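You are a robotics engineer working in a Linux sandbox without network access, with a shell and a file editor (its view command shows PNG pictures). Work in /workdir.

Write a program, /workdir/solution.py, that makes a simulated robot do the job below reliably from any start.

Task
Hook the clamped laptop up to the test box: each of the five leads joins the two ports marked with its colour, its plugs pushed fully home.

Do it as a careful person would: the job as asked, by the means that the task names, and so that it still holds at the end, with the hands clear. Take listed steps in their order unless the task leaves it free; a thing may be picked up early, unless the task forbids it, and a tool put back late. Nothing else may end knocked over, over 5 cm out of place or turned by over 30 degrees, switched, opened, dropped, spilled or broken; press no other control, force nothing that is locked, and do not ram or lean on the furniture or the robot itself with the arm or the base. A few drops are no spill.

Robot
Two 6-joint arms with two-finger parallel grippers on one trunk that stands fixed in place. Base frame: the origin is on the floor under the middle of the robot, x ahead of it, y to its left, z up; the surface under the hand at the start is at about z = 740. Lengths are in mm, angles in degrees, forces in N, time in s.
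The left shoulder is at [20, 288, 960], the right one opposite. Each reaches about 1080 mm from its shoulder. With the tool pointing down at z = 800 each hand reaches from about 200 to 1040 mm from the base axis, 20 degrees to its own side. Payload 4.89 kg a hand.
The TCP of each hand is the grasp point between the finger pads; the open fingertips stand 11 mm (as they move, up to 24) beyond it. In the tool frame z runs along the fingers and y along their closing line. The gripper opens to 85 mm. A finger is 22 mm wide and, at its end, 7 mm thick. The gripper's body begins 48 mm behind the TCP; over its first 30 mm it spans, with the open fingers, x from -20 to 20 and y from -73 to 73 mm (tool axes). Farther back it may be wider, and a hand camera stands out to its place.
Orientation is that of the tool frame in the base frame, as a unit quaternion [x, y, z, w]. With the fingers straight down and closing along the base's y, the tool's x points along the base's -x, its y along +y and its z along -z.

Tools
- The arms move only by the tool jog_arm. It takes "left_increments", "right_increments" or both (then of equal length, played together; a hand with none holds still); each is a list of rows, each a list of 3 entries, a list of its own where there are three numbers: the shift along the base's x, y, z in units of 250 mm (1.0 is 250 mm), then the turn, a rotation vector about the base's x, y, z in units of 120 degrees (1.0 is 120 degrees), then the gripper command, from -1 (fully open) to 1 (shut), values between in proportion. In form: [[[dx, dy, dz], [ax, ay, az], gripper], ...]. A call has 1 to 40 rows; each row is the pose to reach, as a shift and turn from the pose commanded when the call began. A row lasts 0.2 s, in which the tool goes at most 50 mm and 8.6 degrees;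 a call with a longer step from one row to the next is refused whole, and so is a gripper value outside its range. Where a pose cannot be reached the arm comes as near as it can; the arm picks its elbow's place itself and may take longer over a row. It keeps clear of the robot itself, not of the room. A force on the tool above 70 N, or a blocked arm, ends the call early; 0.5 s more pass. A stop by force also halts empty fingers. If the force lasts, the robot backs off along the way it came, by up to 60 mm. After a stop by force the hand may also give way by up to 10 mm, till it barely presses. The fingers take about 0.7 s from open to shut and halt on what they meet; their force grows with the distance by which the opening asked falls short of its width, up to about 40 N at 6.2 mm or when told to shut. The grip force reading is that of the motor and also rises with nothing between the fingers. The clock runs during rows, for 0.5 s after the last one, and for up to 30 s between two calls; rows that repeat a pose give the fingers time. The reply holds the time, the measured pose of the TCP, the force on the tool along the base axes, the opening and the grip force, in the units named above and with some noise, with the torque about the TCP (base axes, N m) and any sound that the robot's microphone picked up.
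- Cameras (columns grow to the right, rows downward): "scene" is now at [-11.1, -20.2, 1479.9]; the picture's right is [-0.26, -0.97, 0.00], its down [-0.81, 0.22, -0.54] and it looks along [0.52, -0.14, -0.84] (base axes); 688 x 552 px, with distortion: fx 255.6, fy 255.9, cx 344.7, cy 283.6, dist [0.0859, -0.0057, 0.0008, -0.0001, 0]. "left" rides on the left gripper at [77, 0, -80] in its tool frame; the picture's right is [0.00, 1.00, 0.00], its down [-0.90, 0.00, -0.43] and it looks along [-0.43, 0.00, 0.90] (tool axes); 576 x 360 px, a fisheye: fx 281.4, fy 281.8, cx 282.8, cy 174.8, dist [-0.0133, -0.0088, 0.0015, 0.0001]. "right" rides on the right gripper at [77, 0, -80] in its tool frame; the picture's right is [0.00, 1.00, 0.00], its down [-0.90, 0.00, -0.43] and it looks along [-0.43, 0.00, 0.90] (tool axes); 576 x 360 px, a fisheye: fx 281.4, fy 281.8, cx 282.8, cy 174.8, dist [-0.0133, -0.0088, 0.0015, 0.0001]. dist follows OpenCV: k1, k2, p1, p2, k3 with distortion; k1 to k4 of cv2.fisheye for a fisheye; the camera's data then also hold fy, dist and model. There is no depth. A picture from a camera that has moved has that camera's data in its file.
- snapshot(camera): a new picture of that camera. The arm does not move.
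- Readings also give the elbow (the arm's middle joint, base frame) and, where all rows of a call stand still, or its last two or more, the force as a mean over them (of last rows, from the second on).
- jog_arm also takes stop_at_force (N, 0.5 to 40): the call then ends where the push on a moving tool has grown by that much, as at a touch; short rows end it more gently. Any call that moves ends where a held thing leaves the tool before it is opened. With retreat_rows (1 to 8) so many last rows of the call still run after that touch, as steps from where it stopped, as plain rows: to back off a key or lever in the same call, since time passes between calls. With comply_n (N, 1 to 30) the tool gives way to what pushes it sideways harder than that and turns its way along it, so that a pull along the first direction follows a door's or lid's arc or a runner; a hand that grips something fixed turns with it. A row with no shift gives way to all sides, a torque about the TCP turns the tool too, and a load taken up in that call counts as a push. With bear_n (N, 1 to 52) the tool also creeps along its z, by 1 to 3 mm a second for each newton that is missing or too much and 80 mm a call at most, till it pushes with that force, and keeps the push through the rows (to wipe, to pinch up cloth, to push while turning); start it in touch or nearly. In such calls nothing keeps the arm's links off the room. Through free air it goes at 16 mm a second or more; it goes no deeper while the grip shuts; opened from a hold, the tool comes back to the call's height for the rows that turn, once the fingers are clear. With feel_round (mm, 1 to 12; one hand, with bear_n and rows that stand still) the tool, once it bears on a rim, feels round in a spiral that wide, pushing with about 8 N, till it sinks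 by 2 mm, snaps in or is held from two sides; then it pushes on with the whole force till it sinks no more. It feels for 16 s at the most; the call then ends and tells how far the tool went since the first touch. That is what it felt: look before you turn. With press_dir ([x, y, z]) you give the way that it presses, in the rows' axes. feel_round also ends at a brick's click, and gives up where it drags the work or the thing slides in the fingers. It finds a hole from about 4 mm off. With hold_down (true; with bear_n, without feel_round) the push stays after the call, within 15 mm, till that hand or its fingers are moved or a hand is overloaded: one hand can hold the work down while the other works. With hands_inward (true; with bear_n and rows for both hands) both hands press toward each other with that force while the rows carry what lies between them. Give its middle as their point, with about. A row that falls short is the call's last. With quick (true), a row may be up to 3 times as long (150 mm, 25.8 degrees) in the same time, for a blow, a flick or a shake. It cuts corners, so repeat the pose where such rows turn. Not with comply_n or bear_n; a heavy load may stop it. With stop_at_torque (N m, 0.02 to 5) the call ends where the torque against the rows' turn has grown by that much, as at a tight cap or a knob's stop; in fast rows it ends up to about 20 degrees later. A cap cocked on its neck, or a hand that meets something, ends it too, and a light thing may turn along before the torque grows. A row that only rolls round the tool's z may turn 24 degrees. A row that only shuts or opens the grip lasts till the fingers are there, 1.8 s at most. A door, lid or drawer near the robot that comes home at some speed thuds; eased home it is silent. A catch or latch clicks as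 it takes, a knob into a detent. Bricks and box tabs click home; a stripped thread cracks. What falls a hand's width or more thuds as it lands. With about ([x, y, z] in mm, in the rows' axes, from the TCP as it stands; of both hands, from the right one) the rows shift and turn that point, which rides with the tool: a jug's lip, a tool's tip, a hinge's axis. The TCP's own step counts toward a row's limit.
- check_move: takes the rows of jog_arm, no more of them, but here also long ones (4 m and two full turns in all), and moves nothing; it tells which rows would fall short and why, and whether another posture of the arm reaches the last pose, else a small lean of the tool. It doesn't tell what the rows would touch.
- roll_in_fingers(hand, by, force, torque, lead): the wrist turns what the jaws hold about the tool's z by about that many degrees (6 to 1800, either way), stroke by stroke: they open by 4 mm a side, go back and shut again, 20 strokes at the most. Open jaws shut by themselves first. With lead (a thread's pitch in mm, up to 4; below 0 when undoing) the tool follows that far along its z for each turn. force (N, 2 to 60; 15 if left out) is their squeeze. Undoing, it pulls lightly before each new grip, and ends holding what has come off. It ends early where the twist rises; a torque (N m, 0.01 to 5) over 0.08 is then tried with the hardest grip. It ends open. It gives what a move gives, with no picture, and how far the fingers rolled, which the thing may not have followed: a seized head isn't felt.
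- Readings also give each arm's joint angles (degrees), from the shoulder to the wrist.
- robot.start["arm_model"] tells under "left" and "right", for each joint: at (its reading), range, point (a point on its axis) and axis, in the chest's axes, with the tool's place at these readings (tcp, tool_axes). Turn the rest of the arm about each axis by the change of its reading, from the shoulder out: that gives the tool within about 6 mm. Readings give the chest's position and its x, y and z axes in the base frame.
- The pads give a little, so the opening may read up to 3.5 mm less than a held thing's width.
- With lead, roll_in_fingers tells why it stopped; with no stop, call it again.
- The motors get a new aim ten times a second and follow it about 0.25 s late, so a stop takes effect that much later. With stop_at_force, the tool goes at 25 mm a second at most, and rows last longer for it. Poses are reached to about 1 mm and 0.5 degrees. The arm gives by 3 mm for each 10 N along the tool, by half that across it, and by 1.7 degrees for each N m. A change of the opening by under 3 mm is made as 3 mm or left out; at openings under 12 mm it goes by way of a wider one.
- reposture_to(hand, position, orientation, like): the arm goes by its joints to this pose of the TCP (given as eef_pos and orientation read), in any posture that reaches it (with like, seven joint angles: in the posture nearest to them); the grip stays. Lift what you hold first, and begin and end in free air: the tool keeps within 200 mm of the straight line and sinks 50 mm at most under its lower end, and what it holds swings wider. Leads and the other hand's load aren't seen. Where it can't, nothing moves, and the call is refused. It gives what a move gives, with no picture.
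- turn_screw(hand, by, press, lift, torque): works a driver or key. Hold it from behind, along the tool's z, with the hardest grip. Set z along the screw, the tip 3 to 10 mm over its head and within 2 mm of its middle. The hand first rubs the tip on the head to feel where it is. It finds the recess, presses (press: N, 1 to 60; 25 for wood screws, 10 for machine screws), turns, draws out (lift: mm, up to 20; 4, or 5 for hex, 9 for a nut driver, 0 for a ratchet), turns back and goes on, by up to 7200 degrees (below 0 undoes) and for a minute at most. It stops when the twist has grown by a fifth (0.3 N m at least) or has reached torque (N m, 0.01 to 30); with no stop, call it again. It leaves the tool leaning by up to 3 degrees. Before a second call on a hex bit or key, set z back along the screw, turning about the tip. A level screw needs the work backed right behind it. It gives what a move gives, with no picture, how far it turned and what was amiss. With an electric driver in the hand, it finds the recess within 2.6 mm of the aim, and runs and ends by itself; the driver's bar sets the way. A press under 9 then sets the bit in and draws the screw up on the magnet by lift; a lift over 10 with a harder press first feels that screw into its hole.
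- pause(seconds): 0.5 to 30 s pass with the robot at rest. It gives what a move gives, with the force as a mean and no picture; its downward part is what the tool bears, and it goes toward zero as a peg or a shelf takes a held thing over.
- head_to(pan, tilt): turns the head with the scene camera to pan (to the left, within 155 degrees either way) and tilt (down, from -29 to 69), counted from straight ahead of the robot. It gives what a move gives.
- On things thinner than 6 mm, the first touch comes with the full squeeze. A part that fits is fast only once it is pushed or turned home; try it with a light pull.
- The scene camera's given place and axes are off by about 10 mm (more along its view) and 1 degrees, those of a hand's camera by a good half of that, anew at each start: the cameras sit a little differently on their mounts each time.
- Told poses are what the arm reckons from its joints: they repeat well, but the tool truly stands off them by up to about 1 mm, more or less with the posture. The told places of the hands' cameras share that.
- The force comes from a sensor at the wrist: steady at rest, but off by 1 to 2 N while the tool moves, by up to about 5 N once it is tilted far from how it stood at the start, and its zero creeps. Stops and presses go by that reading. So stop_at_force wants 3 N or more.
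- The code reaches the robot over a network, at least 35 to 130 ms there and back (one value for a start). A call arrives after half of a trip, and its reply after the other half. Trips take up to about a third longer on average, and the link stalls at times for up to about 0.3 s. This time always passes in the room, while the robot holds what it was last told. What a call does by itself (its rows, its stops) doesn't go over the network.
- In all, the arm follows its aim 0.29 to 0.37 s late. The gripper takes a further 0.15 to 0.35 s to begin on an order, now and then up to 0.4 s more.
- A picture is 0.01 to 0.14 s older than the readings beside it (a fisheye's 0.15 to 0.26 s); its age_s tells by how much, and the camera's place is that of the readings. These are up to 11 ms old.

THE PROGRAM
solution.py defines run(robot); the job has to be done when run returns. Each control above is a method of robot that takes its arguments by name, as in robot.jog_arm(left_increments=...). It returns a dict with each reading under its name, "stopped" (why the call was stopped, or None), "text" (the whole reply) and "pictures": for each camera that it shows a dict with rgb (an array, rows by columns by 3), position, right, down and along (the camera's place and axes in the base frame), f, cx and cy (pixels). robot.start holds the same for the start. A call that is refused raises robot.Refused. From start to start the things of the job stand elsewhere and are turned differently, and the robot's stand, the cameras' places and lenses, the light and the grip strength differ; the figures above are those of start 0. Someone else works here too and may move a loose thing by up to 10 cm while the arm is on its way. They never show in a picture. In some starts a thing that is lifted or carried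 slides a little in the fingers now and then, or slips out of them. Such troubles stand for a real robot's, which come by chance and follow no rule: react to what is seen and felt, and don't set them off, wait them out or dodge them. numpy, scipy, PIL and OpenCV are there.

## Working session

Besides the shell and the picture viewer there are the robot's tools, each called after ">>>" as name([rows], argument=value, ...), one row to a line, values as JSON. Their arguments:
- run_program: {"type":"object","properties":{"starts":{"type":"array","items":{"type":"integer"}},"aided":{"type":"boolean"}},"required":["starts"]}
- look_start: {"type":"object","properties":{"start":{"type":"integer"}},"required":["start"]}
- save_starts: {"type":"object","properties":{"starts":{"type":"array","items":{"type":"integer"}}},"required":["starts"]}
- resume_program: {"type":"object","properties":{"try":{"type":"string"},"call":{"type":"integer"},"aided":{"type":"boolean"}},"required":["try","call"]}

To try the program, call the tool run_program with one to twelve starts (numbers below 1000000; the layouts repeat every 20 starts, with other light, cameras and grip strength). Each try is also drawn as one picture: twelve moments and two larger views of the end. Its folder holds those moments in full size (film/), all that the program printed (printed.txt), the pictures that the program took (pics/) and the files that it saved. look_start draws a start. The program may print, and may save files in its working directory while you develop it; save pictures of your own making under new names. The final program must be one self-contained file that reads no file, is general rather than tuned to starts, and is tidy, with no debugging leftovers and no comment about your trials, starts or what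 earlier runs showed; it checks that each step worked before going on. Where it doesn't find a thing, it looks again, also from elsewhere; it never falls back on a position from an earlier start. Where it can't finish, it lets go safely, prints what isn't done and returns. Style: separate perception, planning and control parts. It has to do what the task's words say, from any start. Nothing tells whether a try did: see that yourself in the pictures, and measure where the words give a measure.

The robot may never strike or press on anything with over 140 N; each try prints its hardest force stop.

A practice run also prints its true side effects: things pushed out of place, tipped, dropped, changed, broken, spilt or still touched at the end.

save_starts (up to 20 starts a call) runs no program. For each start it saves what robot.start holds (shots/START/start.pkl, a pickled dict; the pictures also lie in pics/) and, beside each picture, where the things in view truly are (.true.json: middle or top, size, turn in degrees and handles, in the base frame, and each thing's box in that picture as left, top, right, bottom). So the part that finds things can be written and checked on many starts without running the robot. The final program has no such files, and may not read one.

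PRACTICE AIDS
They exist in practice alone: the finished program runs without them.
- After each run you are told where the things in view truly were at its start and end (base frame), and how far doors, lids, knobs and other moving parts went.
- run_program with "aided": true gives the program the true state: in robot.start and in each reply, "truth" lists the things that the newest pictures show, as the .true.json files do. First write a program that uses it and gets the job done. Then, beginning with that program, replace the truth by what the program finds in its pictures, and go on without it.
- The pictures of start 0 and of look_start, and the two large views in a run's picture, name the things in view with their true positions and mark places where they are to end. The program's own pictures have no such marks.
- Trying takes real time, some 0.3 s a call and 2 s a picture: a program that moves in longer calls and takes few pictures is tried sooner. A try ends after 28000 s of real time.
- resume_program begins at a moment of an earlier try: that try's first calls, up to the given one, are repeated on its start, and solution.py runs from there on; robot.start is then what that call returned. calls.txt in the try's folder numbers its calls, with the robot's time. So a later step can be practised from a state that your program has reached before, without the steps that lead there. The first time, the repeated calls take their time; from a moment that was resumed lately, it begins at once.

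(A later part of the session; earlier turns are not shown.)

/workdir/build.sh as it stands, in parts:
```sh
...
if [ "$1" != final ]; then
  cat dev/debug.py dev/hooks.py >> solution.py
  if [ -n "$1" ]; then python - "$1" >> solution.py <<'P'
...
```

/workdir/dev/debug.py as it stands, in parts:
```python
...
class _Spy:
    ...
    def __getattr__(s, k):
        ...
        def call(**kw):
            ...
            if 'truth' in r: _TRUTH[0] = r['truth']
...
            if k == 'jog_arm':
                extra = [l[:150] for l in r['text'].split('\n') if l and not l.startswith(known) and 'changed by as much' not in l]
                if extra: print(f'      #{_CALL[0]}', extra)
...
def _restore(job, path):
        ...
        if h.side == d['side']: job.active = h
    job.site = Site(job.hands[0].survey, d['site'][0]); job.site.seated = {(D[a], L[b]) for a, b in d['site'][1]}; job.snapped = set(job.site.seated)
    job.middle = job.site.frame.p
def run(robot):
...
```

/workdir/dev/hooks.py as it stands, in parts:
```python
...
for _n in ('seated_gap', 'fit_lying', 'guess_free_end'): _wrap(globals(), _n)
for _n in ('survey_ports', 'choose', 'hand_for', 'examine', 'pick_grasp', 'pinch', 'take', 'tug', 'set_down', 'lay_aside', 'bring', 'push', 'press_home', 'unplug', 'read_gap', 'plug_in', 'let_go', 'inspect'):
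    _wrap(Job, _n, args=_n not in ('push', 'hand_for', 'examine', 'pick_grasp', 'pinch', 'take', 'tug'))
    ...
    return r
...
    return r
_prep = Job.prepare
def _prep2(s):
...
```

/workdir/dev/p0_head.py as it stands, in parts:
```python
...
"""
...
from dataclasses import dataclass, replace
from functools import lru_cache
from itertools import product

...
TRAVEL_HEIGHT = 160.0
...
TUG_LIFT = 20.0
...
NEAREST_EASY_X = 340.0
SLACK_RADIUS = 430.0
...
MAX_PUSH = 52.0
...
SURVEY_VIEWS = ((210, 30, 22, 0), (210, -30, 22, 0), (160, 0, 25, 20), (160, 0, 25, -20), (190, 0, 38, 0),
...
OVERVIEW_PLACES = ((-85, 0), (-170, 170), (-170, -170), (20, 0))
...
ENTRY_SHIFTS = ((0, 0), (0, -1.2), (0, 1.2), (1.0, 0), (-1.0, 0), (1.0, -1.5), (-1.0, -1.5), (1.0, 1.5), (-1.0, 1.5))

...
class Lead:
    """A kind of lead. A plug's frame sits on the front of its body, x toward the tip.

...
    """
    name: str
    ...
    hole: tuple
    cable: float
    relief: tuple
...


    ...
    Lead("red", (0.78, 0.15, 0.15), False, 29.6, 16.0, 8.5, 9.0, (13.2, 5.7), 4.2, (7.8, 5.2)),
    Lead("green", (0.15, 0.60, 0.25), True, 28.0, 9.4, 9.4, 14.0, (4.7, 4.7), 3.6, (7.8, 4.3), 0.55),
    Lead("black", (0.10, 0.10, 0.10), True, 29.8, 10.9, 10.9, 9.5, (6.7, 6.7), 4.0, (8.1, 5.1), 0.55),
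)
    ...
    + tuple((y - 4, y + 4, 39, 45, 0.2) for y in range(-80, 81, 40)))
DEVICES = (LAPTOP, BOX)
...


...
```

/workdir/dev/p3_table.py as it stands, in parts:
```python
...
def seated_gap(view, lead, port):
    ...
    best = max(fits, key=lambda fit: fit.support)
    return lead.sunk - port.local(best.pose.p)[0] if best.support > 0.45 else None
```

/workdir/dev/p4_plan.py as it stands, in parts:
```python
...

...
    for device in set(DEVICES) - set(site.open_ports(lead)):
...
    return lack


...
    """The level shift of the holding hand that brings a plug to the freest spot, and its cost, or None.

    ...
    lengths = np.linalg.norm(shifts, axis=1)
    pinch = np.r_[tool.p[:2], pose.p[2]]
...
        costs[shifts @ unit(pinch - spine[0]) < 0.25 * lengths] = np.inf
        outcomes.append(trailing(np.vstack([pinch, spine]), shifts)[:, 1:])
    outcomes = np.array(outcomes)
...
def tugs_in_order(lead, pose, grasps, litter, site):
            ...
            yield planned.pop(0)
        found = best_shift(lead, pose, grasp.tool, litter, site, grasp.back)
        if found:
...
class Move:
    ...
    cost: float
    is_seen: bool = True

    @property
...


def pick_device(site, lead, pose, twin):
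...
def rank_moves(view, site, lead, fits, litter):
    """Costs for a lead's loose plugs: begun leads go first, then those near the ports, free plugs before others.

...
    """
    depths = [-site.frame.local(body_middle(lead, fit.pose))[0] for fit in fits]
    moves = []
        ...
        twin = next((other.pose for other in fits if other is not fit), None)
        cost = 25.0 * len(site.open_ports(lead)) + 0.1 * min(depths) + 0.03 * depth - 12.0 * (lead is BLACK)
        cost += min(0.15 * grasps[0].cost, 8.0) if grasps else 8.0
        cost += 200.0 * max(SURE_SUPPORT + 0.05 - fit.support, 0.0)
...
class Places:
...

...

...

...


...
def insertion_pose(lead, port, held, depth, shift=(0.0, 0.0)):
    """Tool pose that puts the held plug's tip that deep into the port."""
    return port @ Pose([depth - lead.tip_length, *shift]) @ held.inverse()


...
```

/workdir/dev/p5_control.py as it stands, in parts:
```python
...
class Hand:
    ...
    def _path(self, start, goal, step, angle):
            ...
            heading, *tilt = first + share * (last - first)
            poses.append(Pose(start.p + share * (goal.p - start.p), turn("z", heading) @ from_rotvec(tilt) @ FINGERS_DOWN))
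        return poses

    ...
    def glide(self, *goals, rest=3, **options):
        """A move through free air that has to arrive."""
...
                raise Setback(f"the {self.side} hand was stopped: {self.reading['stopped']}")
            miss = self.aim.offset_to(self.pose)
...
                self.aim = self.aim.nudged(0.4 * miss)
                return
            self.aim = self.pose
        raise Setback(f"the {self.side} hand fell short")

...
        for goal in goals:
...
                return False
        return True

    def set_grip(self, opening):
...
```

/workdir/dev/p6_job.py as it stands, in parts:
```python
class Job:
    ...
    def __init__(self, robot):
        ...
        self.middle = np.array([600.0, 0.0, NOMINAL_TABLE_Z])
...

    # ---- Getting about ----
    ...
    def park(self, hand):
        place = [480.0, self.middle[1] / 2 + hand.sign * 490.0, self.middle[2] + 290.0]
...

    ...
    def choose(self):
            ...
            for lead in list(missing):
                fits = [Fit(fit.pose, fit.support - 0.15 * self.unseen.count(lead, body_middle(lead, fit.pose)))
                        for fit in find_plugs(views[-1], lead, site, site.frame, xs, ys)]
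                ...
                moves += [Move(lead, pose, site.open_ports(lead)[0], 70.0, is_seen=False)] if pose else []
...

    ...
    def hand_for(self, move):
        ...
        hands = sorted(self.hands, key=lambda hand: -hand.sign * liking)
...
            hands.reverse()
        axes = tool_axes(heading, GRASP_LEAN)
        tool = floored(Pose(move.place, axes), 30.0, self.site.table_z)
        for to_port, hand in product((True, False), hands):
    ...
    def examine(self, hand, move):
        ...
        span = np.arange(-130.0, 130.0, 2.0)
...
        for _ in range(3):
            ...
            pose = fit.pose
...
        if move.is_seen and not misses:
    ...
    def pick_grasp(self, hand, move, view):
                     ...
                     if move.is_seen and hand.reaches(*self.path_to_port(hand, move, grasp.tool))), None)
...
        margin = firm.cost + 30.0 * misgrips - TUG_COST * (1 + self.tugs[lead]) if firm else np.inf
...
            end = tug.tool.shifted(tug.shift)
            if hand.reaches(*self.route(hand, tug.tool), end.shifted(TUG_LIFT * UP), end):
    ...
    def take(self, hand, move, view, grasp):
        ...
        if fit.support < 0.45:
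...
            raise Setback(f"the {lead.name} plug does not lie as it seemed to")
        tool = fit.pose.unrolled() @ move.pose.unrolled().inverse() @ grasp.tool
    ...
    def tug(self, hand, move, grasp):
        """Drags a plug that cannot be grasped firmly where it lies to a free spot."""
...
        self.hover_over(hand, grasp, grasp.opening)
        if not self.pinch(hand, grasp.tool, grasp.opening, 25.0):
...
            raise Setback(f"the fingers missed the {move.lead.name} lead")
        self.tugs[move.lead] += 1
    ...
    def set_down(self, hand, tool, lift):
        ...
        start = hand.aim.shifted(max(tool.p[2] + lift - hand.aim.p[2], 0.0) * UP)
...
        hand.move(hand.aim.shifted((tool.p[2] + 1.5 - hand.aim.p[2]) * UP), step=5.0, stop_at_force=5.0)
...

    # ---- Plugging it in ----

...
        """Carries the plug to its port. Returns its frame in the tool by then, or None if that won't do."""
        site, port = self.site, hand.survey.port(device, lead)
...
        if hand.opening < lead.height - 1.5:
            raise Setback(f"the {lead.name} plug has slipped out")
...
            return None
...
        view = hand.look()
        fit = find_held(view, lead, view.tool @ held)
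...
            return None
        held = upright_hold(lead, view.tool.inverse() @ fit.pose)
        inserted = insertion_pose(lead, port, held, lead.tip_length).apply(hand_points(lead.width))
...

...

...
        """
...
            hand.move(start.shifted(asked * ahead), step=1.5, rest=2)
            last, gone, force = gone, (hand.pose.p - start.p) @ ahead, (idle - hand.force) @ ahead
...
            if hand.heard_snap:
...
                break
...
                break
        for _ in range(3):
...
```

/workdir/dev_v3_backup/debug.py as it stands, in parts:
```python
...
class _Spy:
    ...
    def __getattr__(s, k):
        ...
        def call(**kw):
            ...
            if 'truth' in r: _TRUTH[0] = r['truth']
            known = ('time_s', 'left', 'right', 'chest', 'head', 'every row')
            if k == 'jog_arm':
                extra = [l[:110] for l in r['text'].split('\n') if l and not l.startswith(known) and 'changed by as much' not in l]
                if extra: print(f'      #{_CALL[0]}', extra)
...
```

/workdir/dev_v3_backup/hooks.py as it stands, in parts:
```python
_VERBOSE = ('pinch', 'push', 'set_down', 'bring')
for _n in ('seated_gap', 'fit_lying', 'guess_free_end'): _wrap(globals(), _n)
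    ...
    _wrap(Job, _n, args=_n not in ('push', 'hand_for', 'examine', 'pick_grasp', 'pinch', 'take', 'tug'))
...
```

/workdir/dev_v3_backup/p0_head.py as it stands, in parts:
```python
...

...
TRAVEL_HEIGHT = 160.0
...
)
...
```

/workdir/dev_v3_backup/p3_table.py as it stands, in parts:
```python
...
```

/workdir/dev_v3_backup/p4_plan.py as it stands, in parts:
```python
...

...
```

```bash
cd /workdir && cp -r dev dev_v3_backup && python - <<'E'
def sub(p,pairs):
    s=open(p).read()
    for a,b in pairs:
        assert s.count(a)==1,(p,a,s.count(a))
        s=s.replace(a,b)
    open(p,'w').write(s)

sub('dev/p0_head.py',[
('from dataclasses import','from collections import Counter\nfrom dataclasses import'),
('CARRY_HEIGHT = 75.0','CARRY_HEIGHT = 112.0'),
('SLACK_RADIUS = 430.0\nHOME_GAP = 1.2\n','SLACK_RADIUS = 430.0\nSLACK_LENGTH = 540.0\nSLACK_LOOP = 490.0\nHOME_GAP = 0.8\nLOOSE_GAP = 2.0\n'),
('MAX_TURNS = 26','MAX_TURNS = 50'),
('ENTRY_SHIFTS =','PORT_VIEWS = ((0, 0, 0), (25, -10, 0), (-25, -10, 0), (0, -25, 0))\nENTRY_SHIFTS ='),
('    cable: float\n    relief: tuple\n','    cable: float\n    relief: tuple\n    sunk: float = 0.0\n'),
('3.6, (7.8, 4.3)),','3.6, (7.8, 4.3), 0.55),'),
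('4.0, (8.1, 5.1)),','4.0, (8.1, 5.1), 0.55),'),
('''    """A kind of lead. A plug's frame sits on the front of its body, x toward the tip."""''',
 '''    """A kind of lead. A plug's frame sits on the front of its body, x toward the tip.

    sunk is how far that frame lies behind the device's face when the plug is home.
    """'''),
('DEVICES = (LAPTOP, BOX)\n','DEVICES = (LAPTOP, BOX)\nPORTS = tuple(product(DEVICES, LEADS))\n'),
])

sub('dev/p3_table.py',[
('return -port.local(best.pose.p)[0] if best.support','return lead.sunk - port.local(best.pose.p)[0] if best.support'),
])

sub('dev/p4_plan.py',[
('''def best_shift(lead, pose, tool, litter, site, by_cable=False, distances=(45, 70, 95, 120, 150, 190)):
''','''def overstretch(lead, pinch, back, shifts, litter, site):
    """For each shift of a pinch, the length of cable that its own lead or a connected one in its way would lack."""
    lengths, ways = np.linalg.norm(shifts, axis=1), unit(shifts)
    lack = np.zeros(len(shifts))
    for device in set(DEVICES) - set(site.open_ports(lead)):
        reach = np.linalg.norm(pinch + shifts - site.survey.port(device, lead).p, axis=1)
        lack += np.maximum(reach - min(SLACK_RADIUS, SLACK_LENGTH - back), 0.0)
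    for other in LEADS:
        if not site.open_ports(other):
            offsets = litter.points[litter.owners == LEADS.index(other)] - pinch
            along, across = offsets @ ways.T, offsets @ np.cross(UP, ways).T
            swept = ((along > -10.0) & (along < lengths) & (np.abs(across) < 20.0)).sum(0) * litter.area
            ends = [site.survey.port(device, other).apply([-other.length - RELIEF_LENGTH, 0, 0]) for device in DEVICES]
            loop = sum(np.linalg.norm(pinch + shifts - end, axis=1) for end in ends)
            lack += (swept > 30.0) * np.maximum(loop - SLACK_LOOP, 0.0)
    return lack


def best_shift(lead, pose, tool, litter, site, back=0.0, distances=(45, 70, 95, 120, 150, 190)):
'''),
('''    costs = 0.05 * lengths
    if by_cable:
        pinch = np.r_[tool.p[:2], pose.p[2]]
''','''    pinch = np.r_[tool.p[:2], pose.p[2]]
    costs = 0.05 * lengths + 0.5 * overstretch(lead, pinch, back, shifts, litter, site)
    if back > lead.length:
'''),
('''    for device in set(DEVICES) - set(site.open_ports(lead)):
        costs += 0.5 * np.maximum(np.linalg.norm(middles - site.survey.port(device, lead).p, axis=1) - SLACK_RADIUS, 0)
''',''),
('litter, site, by_cable=grasp.back > lead.length)','litter, site, grasp.back)'),
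('''    is_seen: bool = True

''','''    is_seen: bool = True

    @property
    def place(self):
        return body_middle(self.lead, self.pose)

'''),
('''    """Costs for a lead's loose plugs: begun leads go first, then those near the ports, free plugs before others."""
''','''    """Costs for a lead's loose plugs: begun leads go first, then those near the ports, free plugs before others.

    The black lead goes early, as it is the hardest to make out under the others.
    """
'''),
('+ 0.1 * min(depths) + 0.03 * depth\n','+ 0.1 * min(depths) + 0.03 * depth - 12.0 * (lead is BLACK)\n'),
('''    """A tally of things that happened to plugs, by where each lay."""''','''    """A tally of things that happened to leads, by where on the table."""'''),
('''    def add(self, lead, pose):
        self.entries.append((lead, body_middle(lead, pose)))

    def count(self, lead, pose):
        return sum(other is lead and np.linalg.norm(place - body_middle(lead, pose)) < 15.0
                   for other, place in self.entries)
''','''    def add(self, lead, point):
        self.entries.append((lead, point))

    def count(self, lead, point):
        return sum(other is lead and np.linalg.norm(place - point) < 15.0 for other, place in self.entries)
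'''),
('''    return port @ Pose([depth - lead.tip_length, *shift]) @ held.inverse()
''','''    return port @ Pose([depth - lead.tip_length, *shift]) @ held.inverse()


def carry_path(site, lead, port, tool, held):
    """From the table to the port: back from under what lies on the tip, up, across and straight down."""
    hand, ahead = tool.apply(hand_points(lead.width)), direction((tool @ held).heading)
    steps = [3.0 * UP - back * ahead for back in (0.0, 10.0, 22.0)]
    drawn = tool.shifted(next((step for step in steps[::-1] if site.clearance(hand + step) > 3.0), steps[0]))
    room = min(-75.0 - site.frame.local((drawn @ held).p)[0], 0.0)
    clear = drawn.shifted(9.0 * UP + room * site.frame.R[:, 0])
    far, near = (insertion_pose(lead, port, held, depth, (0.0, CARRY_HEIGHT - PORT_HEIGHT)) for depth in (-45.0, -14.0))
    return [tool.shifted(steps[0]), drawn, clear, clear.shifted((far.p[2] - clear.p[2]) * UP), far, near,
            insertion_pose(lead, port, held, -14.0)]
'''),
])

sub('dev/p5_control.py',[
('''        if not self.move(*goals, rest=rest, **options):
            raise Setback(f"the {self.side} hand was stopped: {self.reading['stopped']}")
        miss = self.aim.offset_to(self.pose)
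        if rest and (np.linalg.norm(miss[:3]) > 4.0 or np.linalg.norm(miss[3:]) > 3.0):
            raise Setback(f"the {self.side} hand fell short")
        if rest >= 2:
            self.aim = self.aim.nudged(0.4 * miss)
''','''        for path in (goals, goals[-1:]):
            if not self.move(*path, rest=rest, **options):
                raise Setback(f"the {self.side} hand was stopped: {self.reading['stopped']}")
            miss = self.aim.offset_to(self.pose)
            if np.linalg.norm(miss[:3]) < 4.0 and np.linalg.norm(miss[3:]) < 3.0:
                self.aim = self.aim.nudged(0.4 * miss)
                return
            self.aim = self.pose
        raise Setback(f"the {self.side} hand fell short")

    def drag(self, *goals, limit=6.0):
        """Takes a lead through the poses. Where something holds it back, it gives way and returns False."""
        for goal in goals:
            start = self.aim
            if not self.move(goal, step=10.0, angle=5.0, stop_at_force=limit):
                way = start.p - self.aim.p
                self.move(self.aim.shifted(way * 15.0 / max(np.linalg.norm(way), 15.0)), step=5.0)
                return False
        return True
'''),
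])

sub('dev/p6_job.py',[
('''        self.tried, self.unseen, self.misgripped = Places(), Places(), Places()
        self.tugs, self.turnovers = dict.fromkeys(LEADS, 0), dict.fromkeys(LEADS, 0)
        self.not_home = set()
''','''        self.tried, self.unseen, self.misgripped, self.tugged = Places(), Places(), Places(), Places()
        self.tugs, self.turnovers = Counter(), Counter()
        self.foulings, self.presses, self.unplugs = Counter(), Counter(), Counter()
        self.snapped, self.not_home = set(), set()
        self.idle_turns = 0
'''),
('hand.glide(*self.route(hand, Pose(place, FINGERS_DOWN)), opening=FULL_OPENING, rest=0)','hand.move(*self.route(hand, Pose(place, FINGERS_DOWN)), opening=FULL_OPENING)'),
('self.unseen.count(lead, fit.pose))','self.unseen.count(lead, body_middle(lead, fit.pose)))'),
('return min(moves, key=lambda move: move.cost + 3.0 * self.tried.count(move.lead, move.pose) ** 2, default=None)',
 'return min(moves, key=lambda move: move.cost + 3.0 * self.tried.count(move.lead, move.place) ** 2, default=None)'),
('if self.tried.count(move.lead, move.pose) % 4 > 1:','if self.tried.count(move.lead, move.place) % 4 > 1:'),
('Pose(body_middle(move.lead, move.pose), axes)','Pose(move.place, axes)'),
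('misses = self.unseen.count(lead, pose)','misses = self.unseen.count(lead, move.place)'),
('self.unseen.add(lead, move.pose)','self.unseen.add(lead, move.place)'),
('misgrips = self.misgripped.count(lead, pose)','misgrips = self.misgripped.count(lead, move.place)'),
('''        loose = [grasp for grasp in loose_grasps(lead, pose, trace, litter, site, move.is_seen and misgrips < 2)
                 if grasp.cost < margin] if margin > 0 else []
        for tug in islice(tugs_in_order(lead, pose, loose, self.litter, site), max(misgrips - 2, 0), None):
''','''        loose = loose_grasps(lead, pose, trace, litter, site, move.is_seen and misgrips < 2) if margin > 0 else []
        loose = [replace(grasp, cost=grasp.cost + 20.0 * self.tugged.count(lead, grasp.tool.p)) for grasp in loose]
        for tug in tugs_in_order(lead, pose, [grasp for grasp in loose if grasp.cost < margin], self.litter, site):
'''),
('''            self.misgripped.add(lead, move.pose)
            raise Setback(f"the {lead.name} plug does not lie''','''            self.misgripped.add(lead, move.place)
            raise Setback(f"the {lead.name} plug does not lie'''),
('''            self.misgripped.add(lead, move.pose)
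            raise Setback(f"the fingers did not''','''            self.misgripped.add(lead, move.place)
            raise Setback(f"the fingers did not'''),
('''        self.hover_over(hand, grasp, grasp.opening)
        if not self.pinch(hand, grasp.tool, grasp.opening, 25.0):
            self.misgripped.add(move.lead, move.pose)
''','''        self.tugged.add(move.lead, grasp.tool.p)
        self.hover_over(hand, grasp, grasp.opening)
        if not self.pinch(hand, grasp.tool, grasp.opening, 25.0):
            self.misgripped.add(move.lead, move.place)
'''),
('hand.move(start, tool.shifted(lift * UP), step=5.0, angle=4.0, stop_at_force=10.0)','hand.drag(start, tool.shifted(lift * UP))'),
])
sub('dev/p0_head.py',[('from itertools import islice, product','from itertools import product')])

s=open('dev/p6_job.py').read()
s=s[:s.index('    # ---- Plugging it in ----')]+'''    # ---- Plugging it in ----

    def bring(self, hand, device, lead, held):
        """Carries the plug to its port. Returns its frame in the tool by then, or None if that won't do."""
        site, port = self.site, hand.survey.port(device, lead)
        has_arrived = hand.drag(*carry_path(site, lead, port, hand.aim, held), limit=8.0)
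        if hand.opening < lead.height - 1.5:
            raise Setback(f"the {lead.name} plug has slipped out")
        if not has_arrived:
            return None
        hand.glide(hand.aim)
        view = hand.look()
        fit = find_held(view, lead, view.tool @ held)
        if self.foulings[device, lead] < 2 and is_fouled(view, lead, fit.pose, port):
            self.foulings[device, lead] += 1
            return None
        held = upright_hold(lead, view.tool.inverse() @ fit.pose)
        inserted = insertion_pose(lead, port, held, lead.tip_length).apply(hand_points(lead.width))
        return held if fit.support > 0.4 and holds_flanks(lead, hand.opening) and site.clearance(inserted) > 0 else None

    def push(self, hand, device, lead, deepest, rim=0.0):
        """Pushes toward the port in short steps till the plug snaps in or goes no farther, then eases off.

        Returns False if it met something hard less than rim ahead.
        """
        start, idle, ahead = hand.aim, hand.force, hand.survey.port(device, lead).R[:, 0]
        gone, touch, is_blocked = 0.0, np.inf, False
        for asked in np.arange(5.5, deepest + 25.0, 3.0):
            hand.move(start.shifted(asked * ahead), step=1.5, rest=2)
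            last, gone, force = gone, (hand.pose.p - start.p) @ ahead, (idle - hand.force) @ ahead
            touch = min(touch, gone) if force > 3.0 else touch
            if hand.heard_snap:
                self.snapped.add((device, lead))
                hand.move(hand.aim.shifted(2.0 * ahead), step=1.0, rest=1)
                break
            is_blocked = force > 13.0 and gone - last < 0.45 and gone - touch < 0.9 and gone < rim
            if is_blocked or force > MAX_PUSH or gone > deepest + 3.0 or hand.reading["stopped"]:
                break
        for _ in range(3):
            force = (idle - hand.force) @ ahead
            if force > 5.0:
                hand.move(hand.aim.shifted(-0.31 * force * ahead), step=4.0)
        return not is_blocked

    def read_gap(self, hand, device, lead):
        """The gap between a port and its plug, seen from as many sides as it takes; None if there is no plug."""
        port = hand.survey.port(device, lead)
        for heading, lean, roll in PORT_VIEWS:
            tool = viewpoint(self.site.blocks, port.apply([-20.0, 0, 0]), 135.0, tool_axes(heading, lean, roll))
            gap = seated_gap(self.look_from(hand, [tool]), lead, port) if hand.reaches(tool) else None
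            if gap is not None:
                return gap
        return None

    def release_at(self, hand, device, lead):
        """Lets go of a plug in its port. Returns the gap that is left, or None if it fell out."""
        port = hand.survey.port(device, lead)
        hand.set_grip(lead.width + 9.0)
        hand.glide(hand.aim.shifted(42.0 * UP - 6.0 * port.R[:, 0]), step=14.0)
        gap = seated_gap(hand.look(), lead, port)
        return self.read_gap(hand, device, lead) if gap is None else gap

    def straddle(self, hand, lead, plug, back, lean):
        """Shuts the fingers on a plug that sits in a port, back mm behind the front of its body."""
        axes = tool_axes(plug.heading, lean)
        tool = Pose(plug.apply([-back, 0, -7.0]) - finger_reach(lead.width) * axes[:, 2], axes)
        hand.glide(*hand.route(tool, tool.p[2] + 45.0), opening=lead.width + 9.0, step=15.0)
        hand.set_grip(0.0)

    def press_home(self, hand, device, lead, gap):
        """Shuts the fingers behind the body of a plug that is part way in, and pushes on its back."""
        plug = hand.survey.port(device, lead) @ Pose([-gap, 0, 0])
        self.presses[device, lead] += 1
        self.straddle(hand, lead, plug, lead.length + PAD_HALF_WIDTH + 2.5, 0.0)
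        self.push(hand, device, lead, gap + 3.0)
        return self.release_at(hand, device, lead)

    def unplug(self, hand, device, lead, gap):
        """Draws out a plug that something keeps from going home, and lays it aside."""
        plug = hand.survey.port(device, lead) @ Pose([-gap, 0, 0])
        self.unplugs[device, lead] += 1
        self.straddle(hand, lead, plug, 15.0, GRASP_LEAN)
        held = squared_hold(hand.pose.inverse() @ plug)
        if not hand.move(hand.aim.shifted(-35.0 * plug.R[:, 0]), step=3.0):
            raise Setback(f"the {lead.name} plug did not come out of the {device.name}")
        self.note(device, lead, None)
        self.lay_aside(hand, lead, held)

    def note(self, device, lead, gap):
        """Keeps track of whether a port holds its plug, and whether that is home."""
        key = device, lead
        self.not_home.discard(key)
        if gap is None:
            self.site.seated.discard(key)
            self.snapped.discard(key)
            del self.presses[key]
        else:
            self.site.seated.add(key)
            if gap > (LOOSE_GAP if key in self.snapped else HOME_GAP):
                self.not_home.add(key)

    def settle(self, hand, device, lead, gap):
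        """Sees a plug home that shows this gap: presses it if need be, and draws it out if that does not help.

        Returns whether it touched the plug.
        """
        key = device, lead
        self.note(device, lead, gap)
        is_doubtful = gap is not None and (gap > HOME_GAP or not (key in self.snapped or self.presses[key]))
        if not is_doubtful or self.presses[key] >= 3:
            return False
        gap = self.press_home(hand, device, lead, max(gap, 0.0))
        self.note(device, lead, gap)
        if key in self.not_home and self.unplugs[key] < 3:
            self.unplug(hand, device, lead, gap)
        return True

    def plug_in(self, hand, device, lead, held):
        """Feels the held plug into its port and lets go. Returns False if it did not enter."""
        port = hand.survey.port(device, lead)
        for shift in ENTRY_SHIFTS:
            hand.glide(insertion_pose(lead, port, held, -3.0, shift), step=6.0, angle=2.0, rest=2)
            if self.push(hand, device, lead, lead.tip_length + 3.0, rim=lead.tip_length - 1.0):
                self.settle(hand, device, lead, self.release_at(hand, device, lead))
                return True
        hand.move(insertion_pose(lead, port, held, -25.0, (0, 25.0)), step=10.0)
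        return False

    def connect(self, move):
        """One turn at a plug: it ends in its port, or lying where it is easier to take."""
        self.tried.add(move.lead, move.place)
        lead, hand = move.lead, self.hand_for(move)
        view, move = self.examine(hand, move)
        grasp = self.pick_grasp(hand, move, view)
        if grasp.shift is not None:
            return self.tug(hand, move, grasp)
        taken, roll = self.take(hand, move, view, grasp)
        if abs(roll) > 30.0 or not holds_flanks(lead, hand.opening):
            return self.lay_aside(hand, lead, taken, self.righting_roll(hand, lead, roll))
        held = self.bring(hand, move.device, lead, taken)
        if held is None or not self.plug_in(hand, move.device, lead, held):
            self.lay_aside(hand, lead, taken)

    # ---- Checking and ending ----

    def inspect(self):
        """Looks at every port; doubtful ones get a closer look. Returns whether a plug had to be touched."""
        has_touched = False
        for device, hand in sorted(zip(DEVICES, self.hands), key=lambda pair: pair[1] is not self.active):
            view = self.look_down(hand, hand.survey.frames[device].apply([-20.0, 0, 0]), 170.0, lean=-15.0)
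            for lead in LEADS:
                gap = seated_gap(view, lead, hand.survey.port(device, lead))
                if ((device, lead) in self.site.seated) != (gap is not None) or (gap or 0.0) > HOME_GAP:
                    gap = self.read_gap(hand, device, lead)
                has_touched |= self.settle(hand, device, lead, gap)
        return has_touched

    def let_go(self, hand):
        """Opens the fingers, low over the table if they carry something, and lifts the hand clear."""
        if hand.asked == 0.0:
            depth = -self.site.frame.local(hand.aim.p)[0]
            if hand.opening > 1.5 and hand.aim.p[2] > self.site.table_z + 45.0:
                tool = hand.aim.shifted(min(depth - 110.0, 0.0) * self.site.frame.R[:, 0])
                lift = tool.p[2] - self.site.table_z - 27.0
                self.set_down(hand, tool.shifted(-lift * UP), lift)
            else:
                hand.set_grip(hand.opening + 10.0)
        hand.move(hand.aim.shifted(max(self.middle[2] + TRAVEL_HEIGHT - hand.aim.p[2], 0.0) * UP), step=25.0, rest=2)

    def recover(self, setbacks):
        """Frees the hand after a setback; after several in a row the other hand takes over."""
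        self.let_go(self.active)
        if setbacks % 3 == 0 and self.site:
            self.use(next(hand for hand in self.hands if hand is not self.active))

    def take_turn(self):
        """Deals with one plug, or checks the ports if there is none or nothing moves on. Returns True at the end."""
        if self.site is None:
            self.prepare()
        count = len(self.site.seated)
        self.idle_turns += 1
        move = self.choose() if count < len(PORTS) and self.idle_turns % 7 else None
        if move is None:
            return not self.inspect() and len(self.site.seated) == len(PORTS)
        self.connect(move)
        if len(self.site.seated) > count:
            self.idle_turns = 0
        return False

    def work(self):
        setbacks = 0
        for _ in range(MAX_TURNS):
            try:
                if setbacks and self.active:
                    self.recover(setbacks)
                if self.take_turn():
                    break
                setbacks = 0
            except (Setback, self.robot.Refused) as setback:
                print("Trying again:", setback)
                setbacks += 1

    def unfinished(self):
        done = self.site.seated - self.not_home if self.site else set()
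        return [key for key in PORTS if key not in done]

    def finish(self):
        try:
            if self.active:
                self.let_go(self.active)
                self.park(self.active)
        except self.robot.Refused as refusal:
            print("The hand could not be parked:", refusal)
        for device, lead in self.unfinished():
            print(f"Not done: the {lead.name} plug is not home in the {device.name}.")
        if not self.unfinished():
            print("All five leads are plugged in.")


def run(robot):
    job = Job(robot)
    try:
        job.work()
    finally:
        job.finish()
'''
s=s.replace("if self.tried.count(move.lead, move.place) % 4 > 1:","if (self.tried.count(move.lead, move.place) - 1) % 4 > 1:")
open('dev/p6_job.py','w').write(s)

sub('dev/debug.py',[
("""            known = ('time_s', 'left', 'right', 'chest', 'head', 'every row')
""","""            known = tuple(x + ':' for x in r) + ('every row',)
"""),
("extra = [l[:110]","extra = [l[:150]"),
("job.site.seated = {(D[a], L[b]) for a, b in d['site'][1]}\n","job.site.seated = {(D[a], L[b]) for a, b in d['site'][1]}; job.snapped = set(job.site.seated)\n"),
])
sub('dev/hooks.py',[
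("'press_home', 'plug_in',","'press_home', 'unplug', 'read_gap', 'plug_in',"),
("('seated_gap', 'fit_lying', 'guess_free_end')","('seated_gap', 'fit_lying', 'guess_free_end')"),
("_VERBOSE = ('pinch', 'push', 'set_down', 'bring')","_VERBOSE = ('pinch', 'push', 'set_down', 'bring', 'unplug')"),
("_prep = Job.prepare","_foul = is_fouled\ndef is_fouled(*a):\n    r = _foul(*a)\n    if r: print('   FOULED')\n    return r\n_prep = Job.prepare"),
])
E
./build.sh && python -m pyflakes solution.py 2>/dev/null | head; awk 'length>120{print FILENAME": "FNR": "length}' dev/p*.py
python - <<'E'
import pickle
d=pickle.load(open('/workdir/shots/0/start.pkl','rb')); print(list(d)); print(d['text'][:900] if 'text' in d else '')
E
```

```text
1901 solution.py
dev/p5_control.py: 54: 123
['stopped', 'text', 'time_s', 'left_eef_pos', 'left_orientation', 'left_force', 'left_moment', 'left_opening', 'left_gripper_force', 'left_joint angles', 'left_elbow', 'right_eef_pos', 'right_orientation', 'right_force', 'right_moment', 'right_opening', 'right_gripper_force', 'right_joint angles', 'right_elbow', 'chest position', 'chest axes', 'head pan, tilt', 'pictures', 'arm_model']
time_s: 0.0
left_eef_pos: [544.1, 134.0, 1079.5]
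left_orientation: [0.0, 1.0, 0.0, 0.0]
left_force: [0.0, 0.0, 0.0]
left_moment: [0.0, 0.0, 0.0]
left_opening: 85.1
left_gripper_force: 0.1
left_joint angles: [16.8, 8.0, 0.0, 90.7, 98.7, 90.0, 16.8]
left_elbow: [114.0, 396.1, 1381.0]
right_eef_pos: [652.0, -319.8, 1089.3]
right_orientation: [-0.001, 1.0, 0.0, 0.0]
right_force: [0.0, 0.0, 0.0]
right_moment: [0.0, 0.0, 0.0]
right_opening: 85.1
right_gripper_force: 0.0
right_joint angles: [-3.3, 13.0, 0.0, 83.3, 96.3, 90.0, -3.4]
right_elbow: [156.0, -418.1, 1374.1]
chest position: [-0.0, 0.0, 960.2]
chest axes: [[1.0, 0.0004, 0.0], [-0.0004, 1.0, 0.0], [0.0, 0.0, 1.0]]
head pan, tilt: [-15.1, 57.4]
```

```bash
cd /workdir && cat > tmp/hole.py <<'E'
import sys,re; sys.path.insert(0,'/workdir/dev')
from lib import *
from multiprocessing import Pool
def one(run):
    out=[]
    for n in range(15,nviews(run)):
        d=pickle.load(open(f'{run}/v{n:03d}.pkl','rb'))
        if d['tag'] not in ('inspect','plug_in','press_home','read_gap') or not d['truth']: continue
        v=load(run,n)
        for dev,lead in PORTS:
            port=v.survey.port(dev,lead)
            if np.linalg.norm(port.p-v.pose.p)>215 or v.sample(v.clear,port.apply(hole_patch(lead,6.0))).min()<1 or v.sample(v.clear,port.apply([[[-30,0,0]]])).min()<1: continue
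            T=[x for x in d['truth'] if lead.name in x['name'] and 'plug' in x['name'] and np.linalg.norm(port.apply([-14,0,0])-x['centre'])<12]
            out.append((run[9:],n,d['tag'],dev.name,lead.name,bool(T),measure_hole(v,port,lead,1.5) is not None,seated_gap(v,lead,port)))
    return out
A=sum(Pool(2).map(one,sorted(glob.glob(sys.argv[1]))),[])
from collections import Counter
print('(plug truly there, hole seen, plug seen)',sorted(Counter((a[5],a[6],a[7] is not None) for a in A).items()))
print([a[:5] for a in A if a[5] and a[6]][:12]); print([a[:5] for a in A if a[5] and a[7] is None]); print([a[:5]+(round(a[7],1),) for a in A if not a[5] and a[7] is not None])
E
time python tmp/hole.py 'runs/012_*'
```

```text
(plug truly there, hole seen, plug seen) [((False, False, False), 1), ((False, True, False), 188), ((True, False, False), 1), ((True, False, True), 286), ((True, True, True), 142)]
[('start0', 20, 'plug_in', 'box', 'yellow'), ('start0', 27, 'plug_in', 'laptop', 'yellow'), ('start0', 37, 'plug_in', 'laptop', 'blue'), ('start0', 42, 'plug_in', 'laptop', 'green'), ('start0', 54, 'plug_in', 'box', 'green'), ('start0', 61, 'plug_in', 'laptop', 'yellow'), ('start0', 73, 'plug_in', 'laptop', 'blue'), ('start0', 73, 'plug_in', 'laptop', 'red'), ('start0', 74, 'inspect', 'laptop', 'yellow'), ('start0', 74, 'inspect', 'laptop', 'blue'), ('start0', 74, 'inspect', 'laptop', 'red'), ('start0', 75, 'inspect', 'laptop', 'yellow')]
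[('start4', 80, 'plug_in', 'box', 'blue')]
[]
real	0m42.681s
user	1m18.457s
sys	0m0.840s
```

```bash
cd /workdir && python - <<'E'
p='dev/p5_control.py'; s=open(p).read()
s=s.replace('''            poses.append(Pose(start.p + share * (goal.p - start.p), turn("z", heading) @ from_rotvec(tilt) @ FINGERS_DOWN))
''','''            axes = turn("z", heading) @ from_rotvec(tilt) @ FINGERS_DOWN
            poses.append(Pose(start.p + share * (goal.p - start.p), axes))
''')
open(p,'w').write(s)
E
./build.sh; df -h /workdir | tail -1; du -sh runs
```

```text
1902 solution.py
/dev/vda        252G  2.4G   79G   3% /
943M	runs
```

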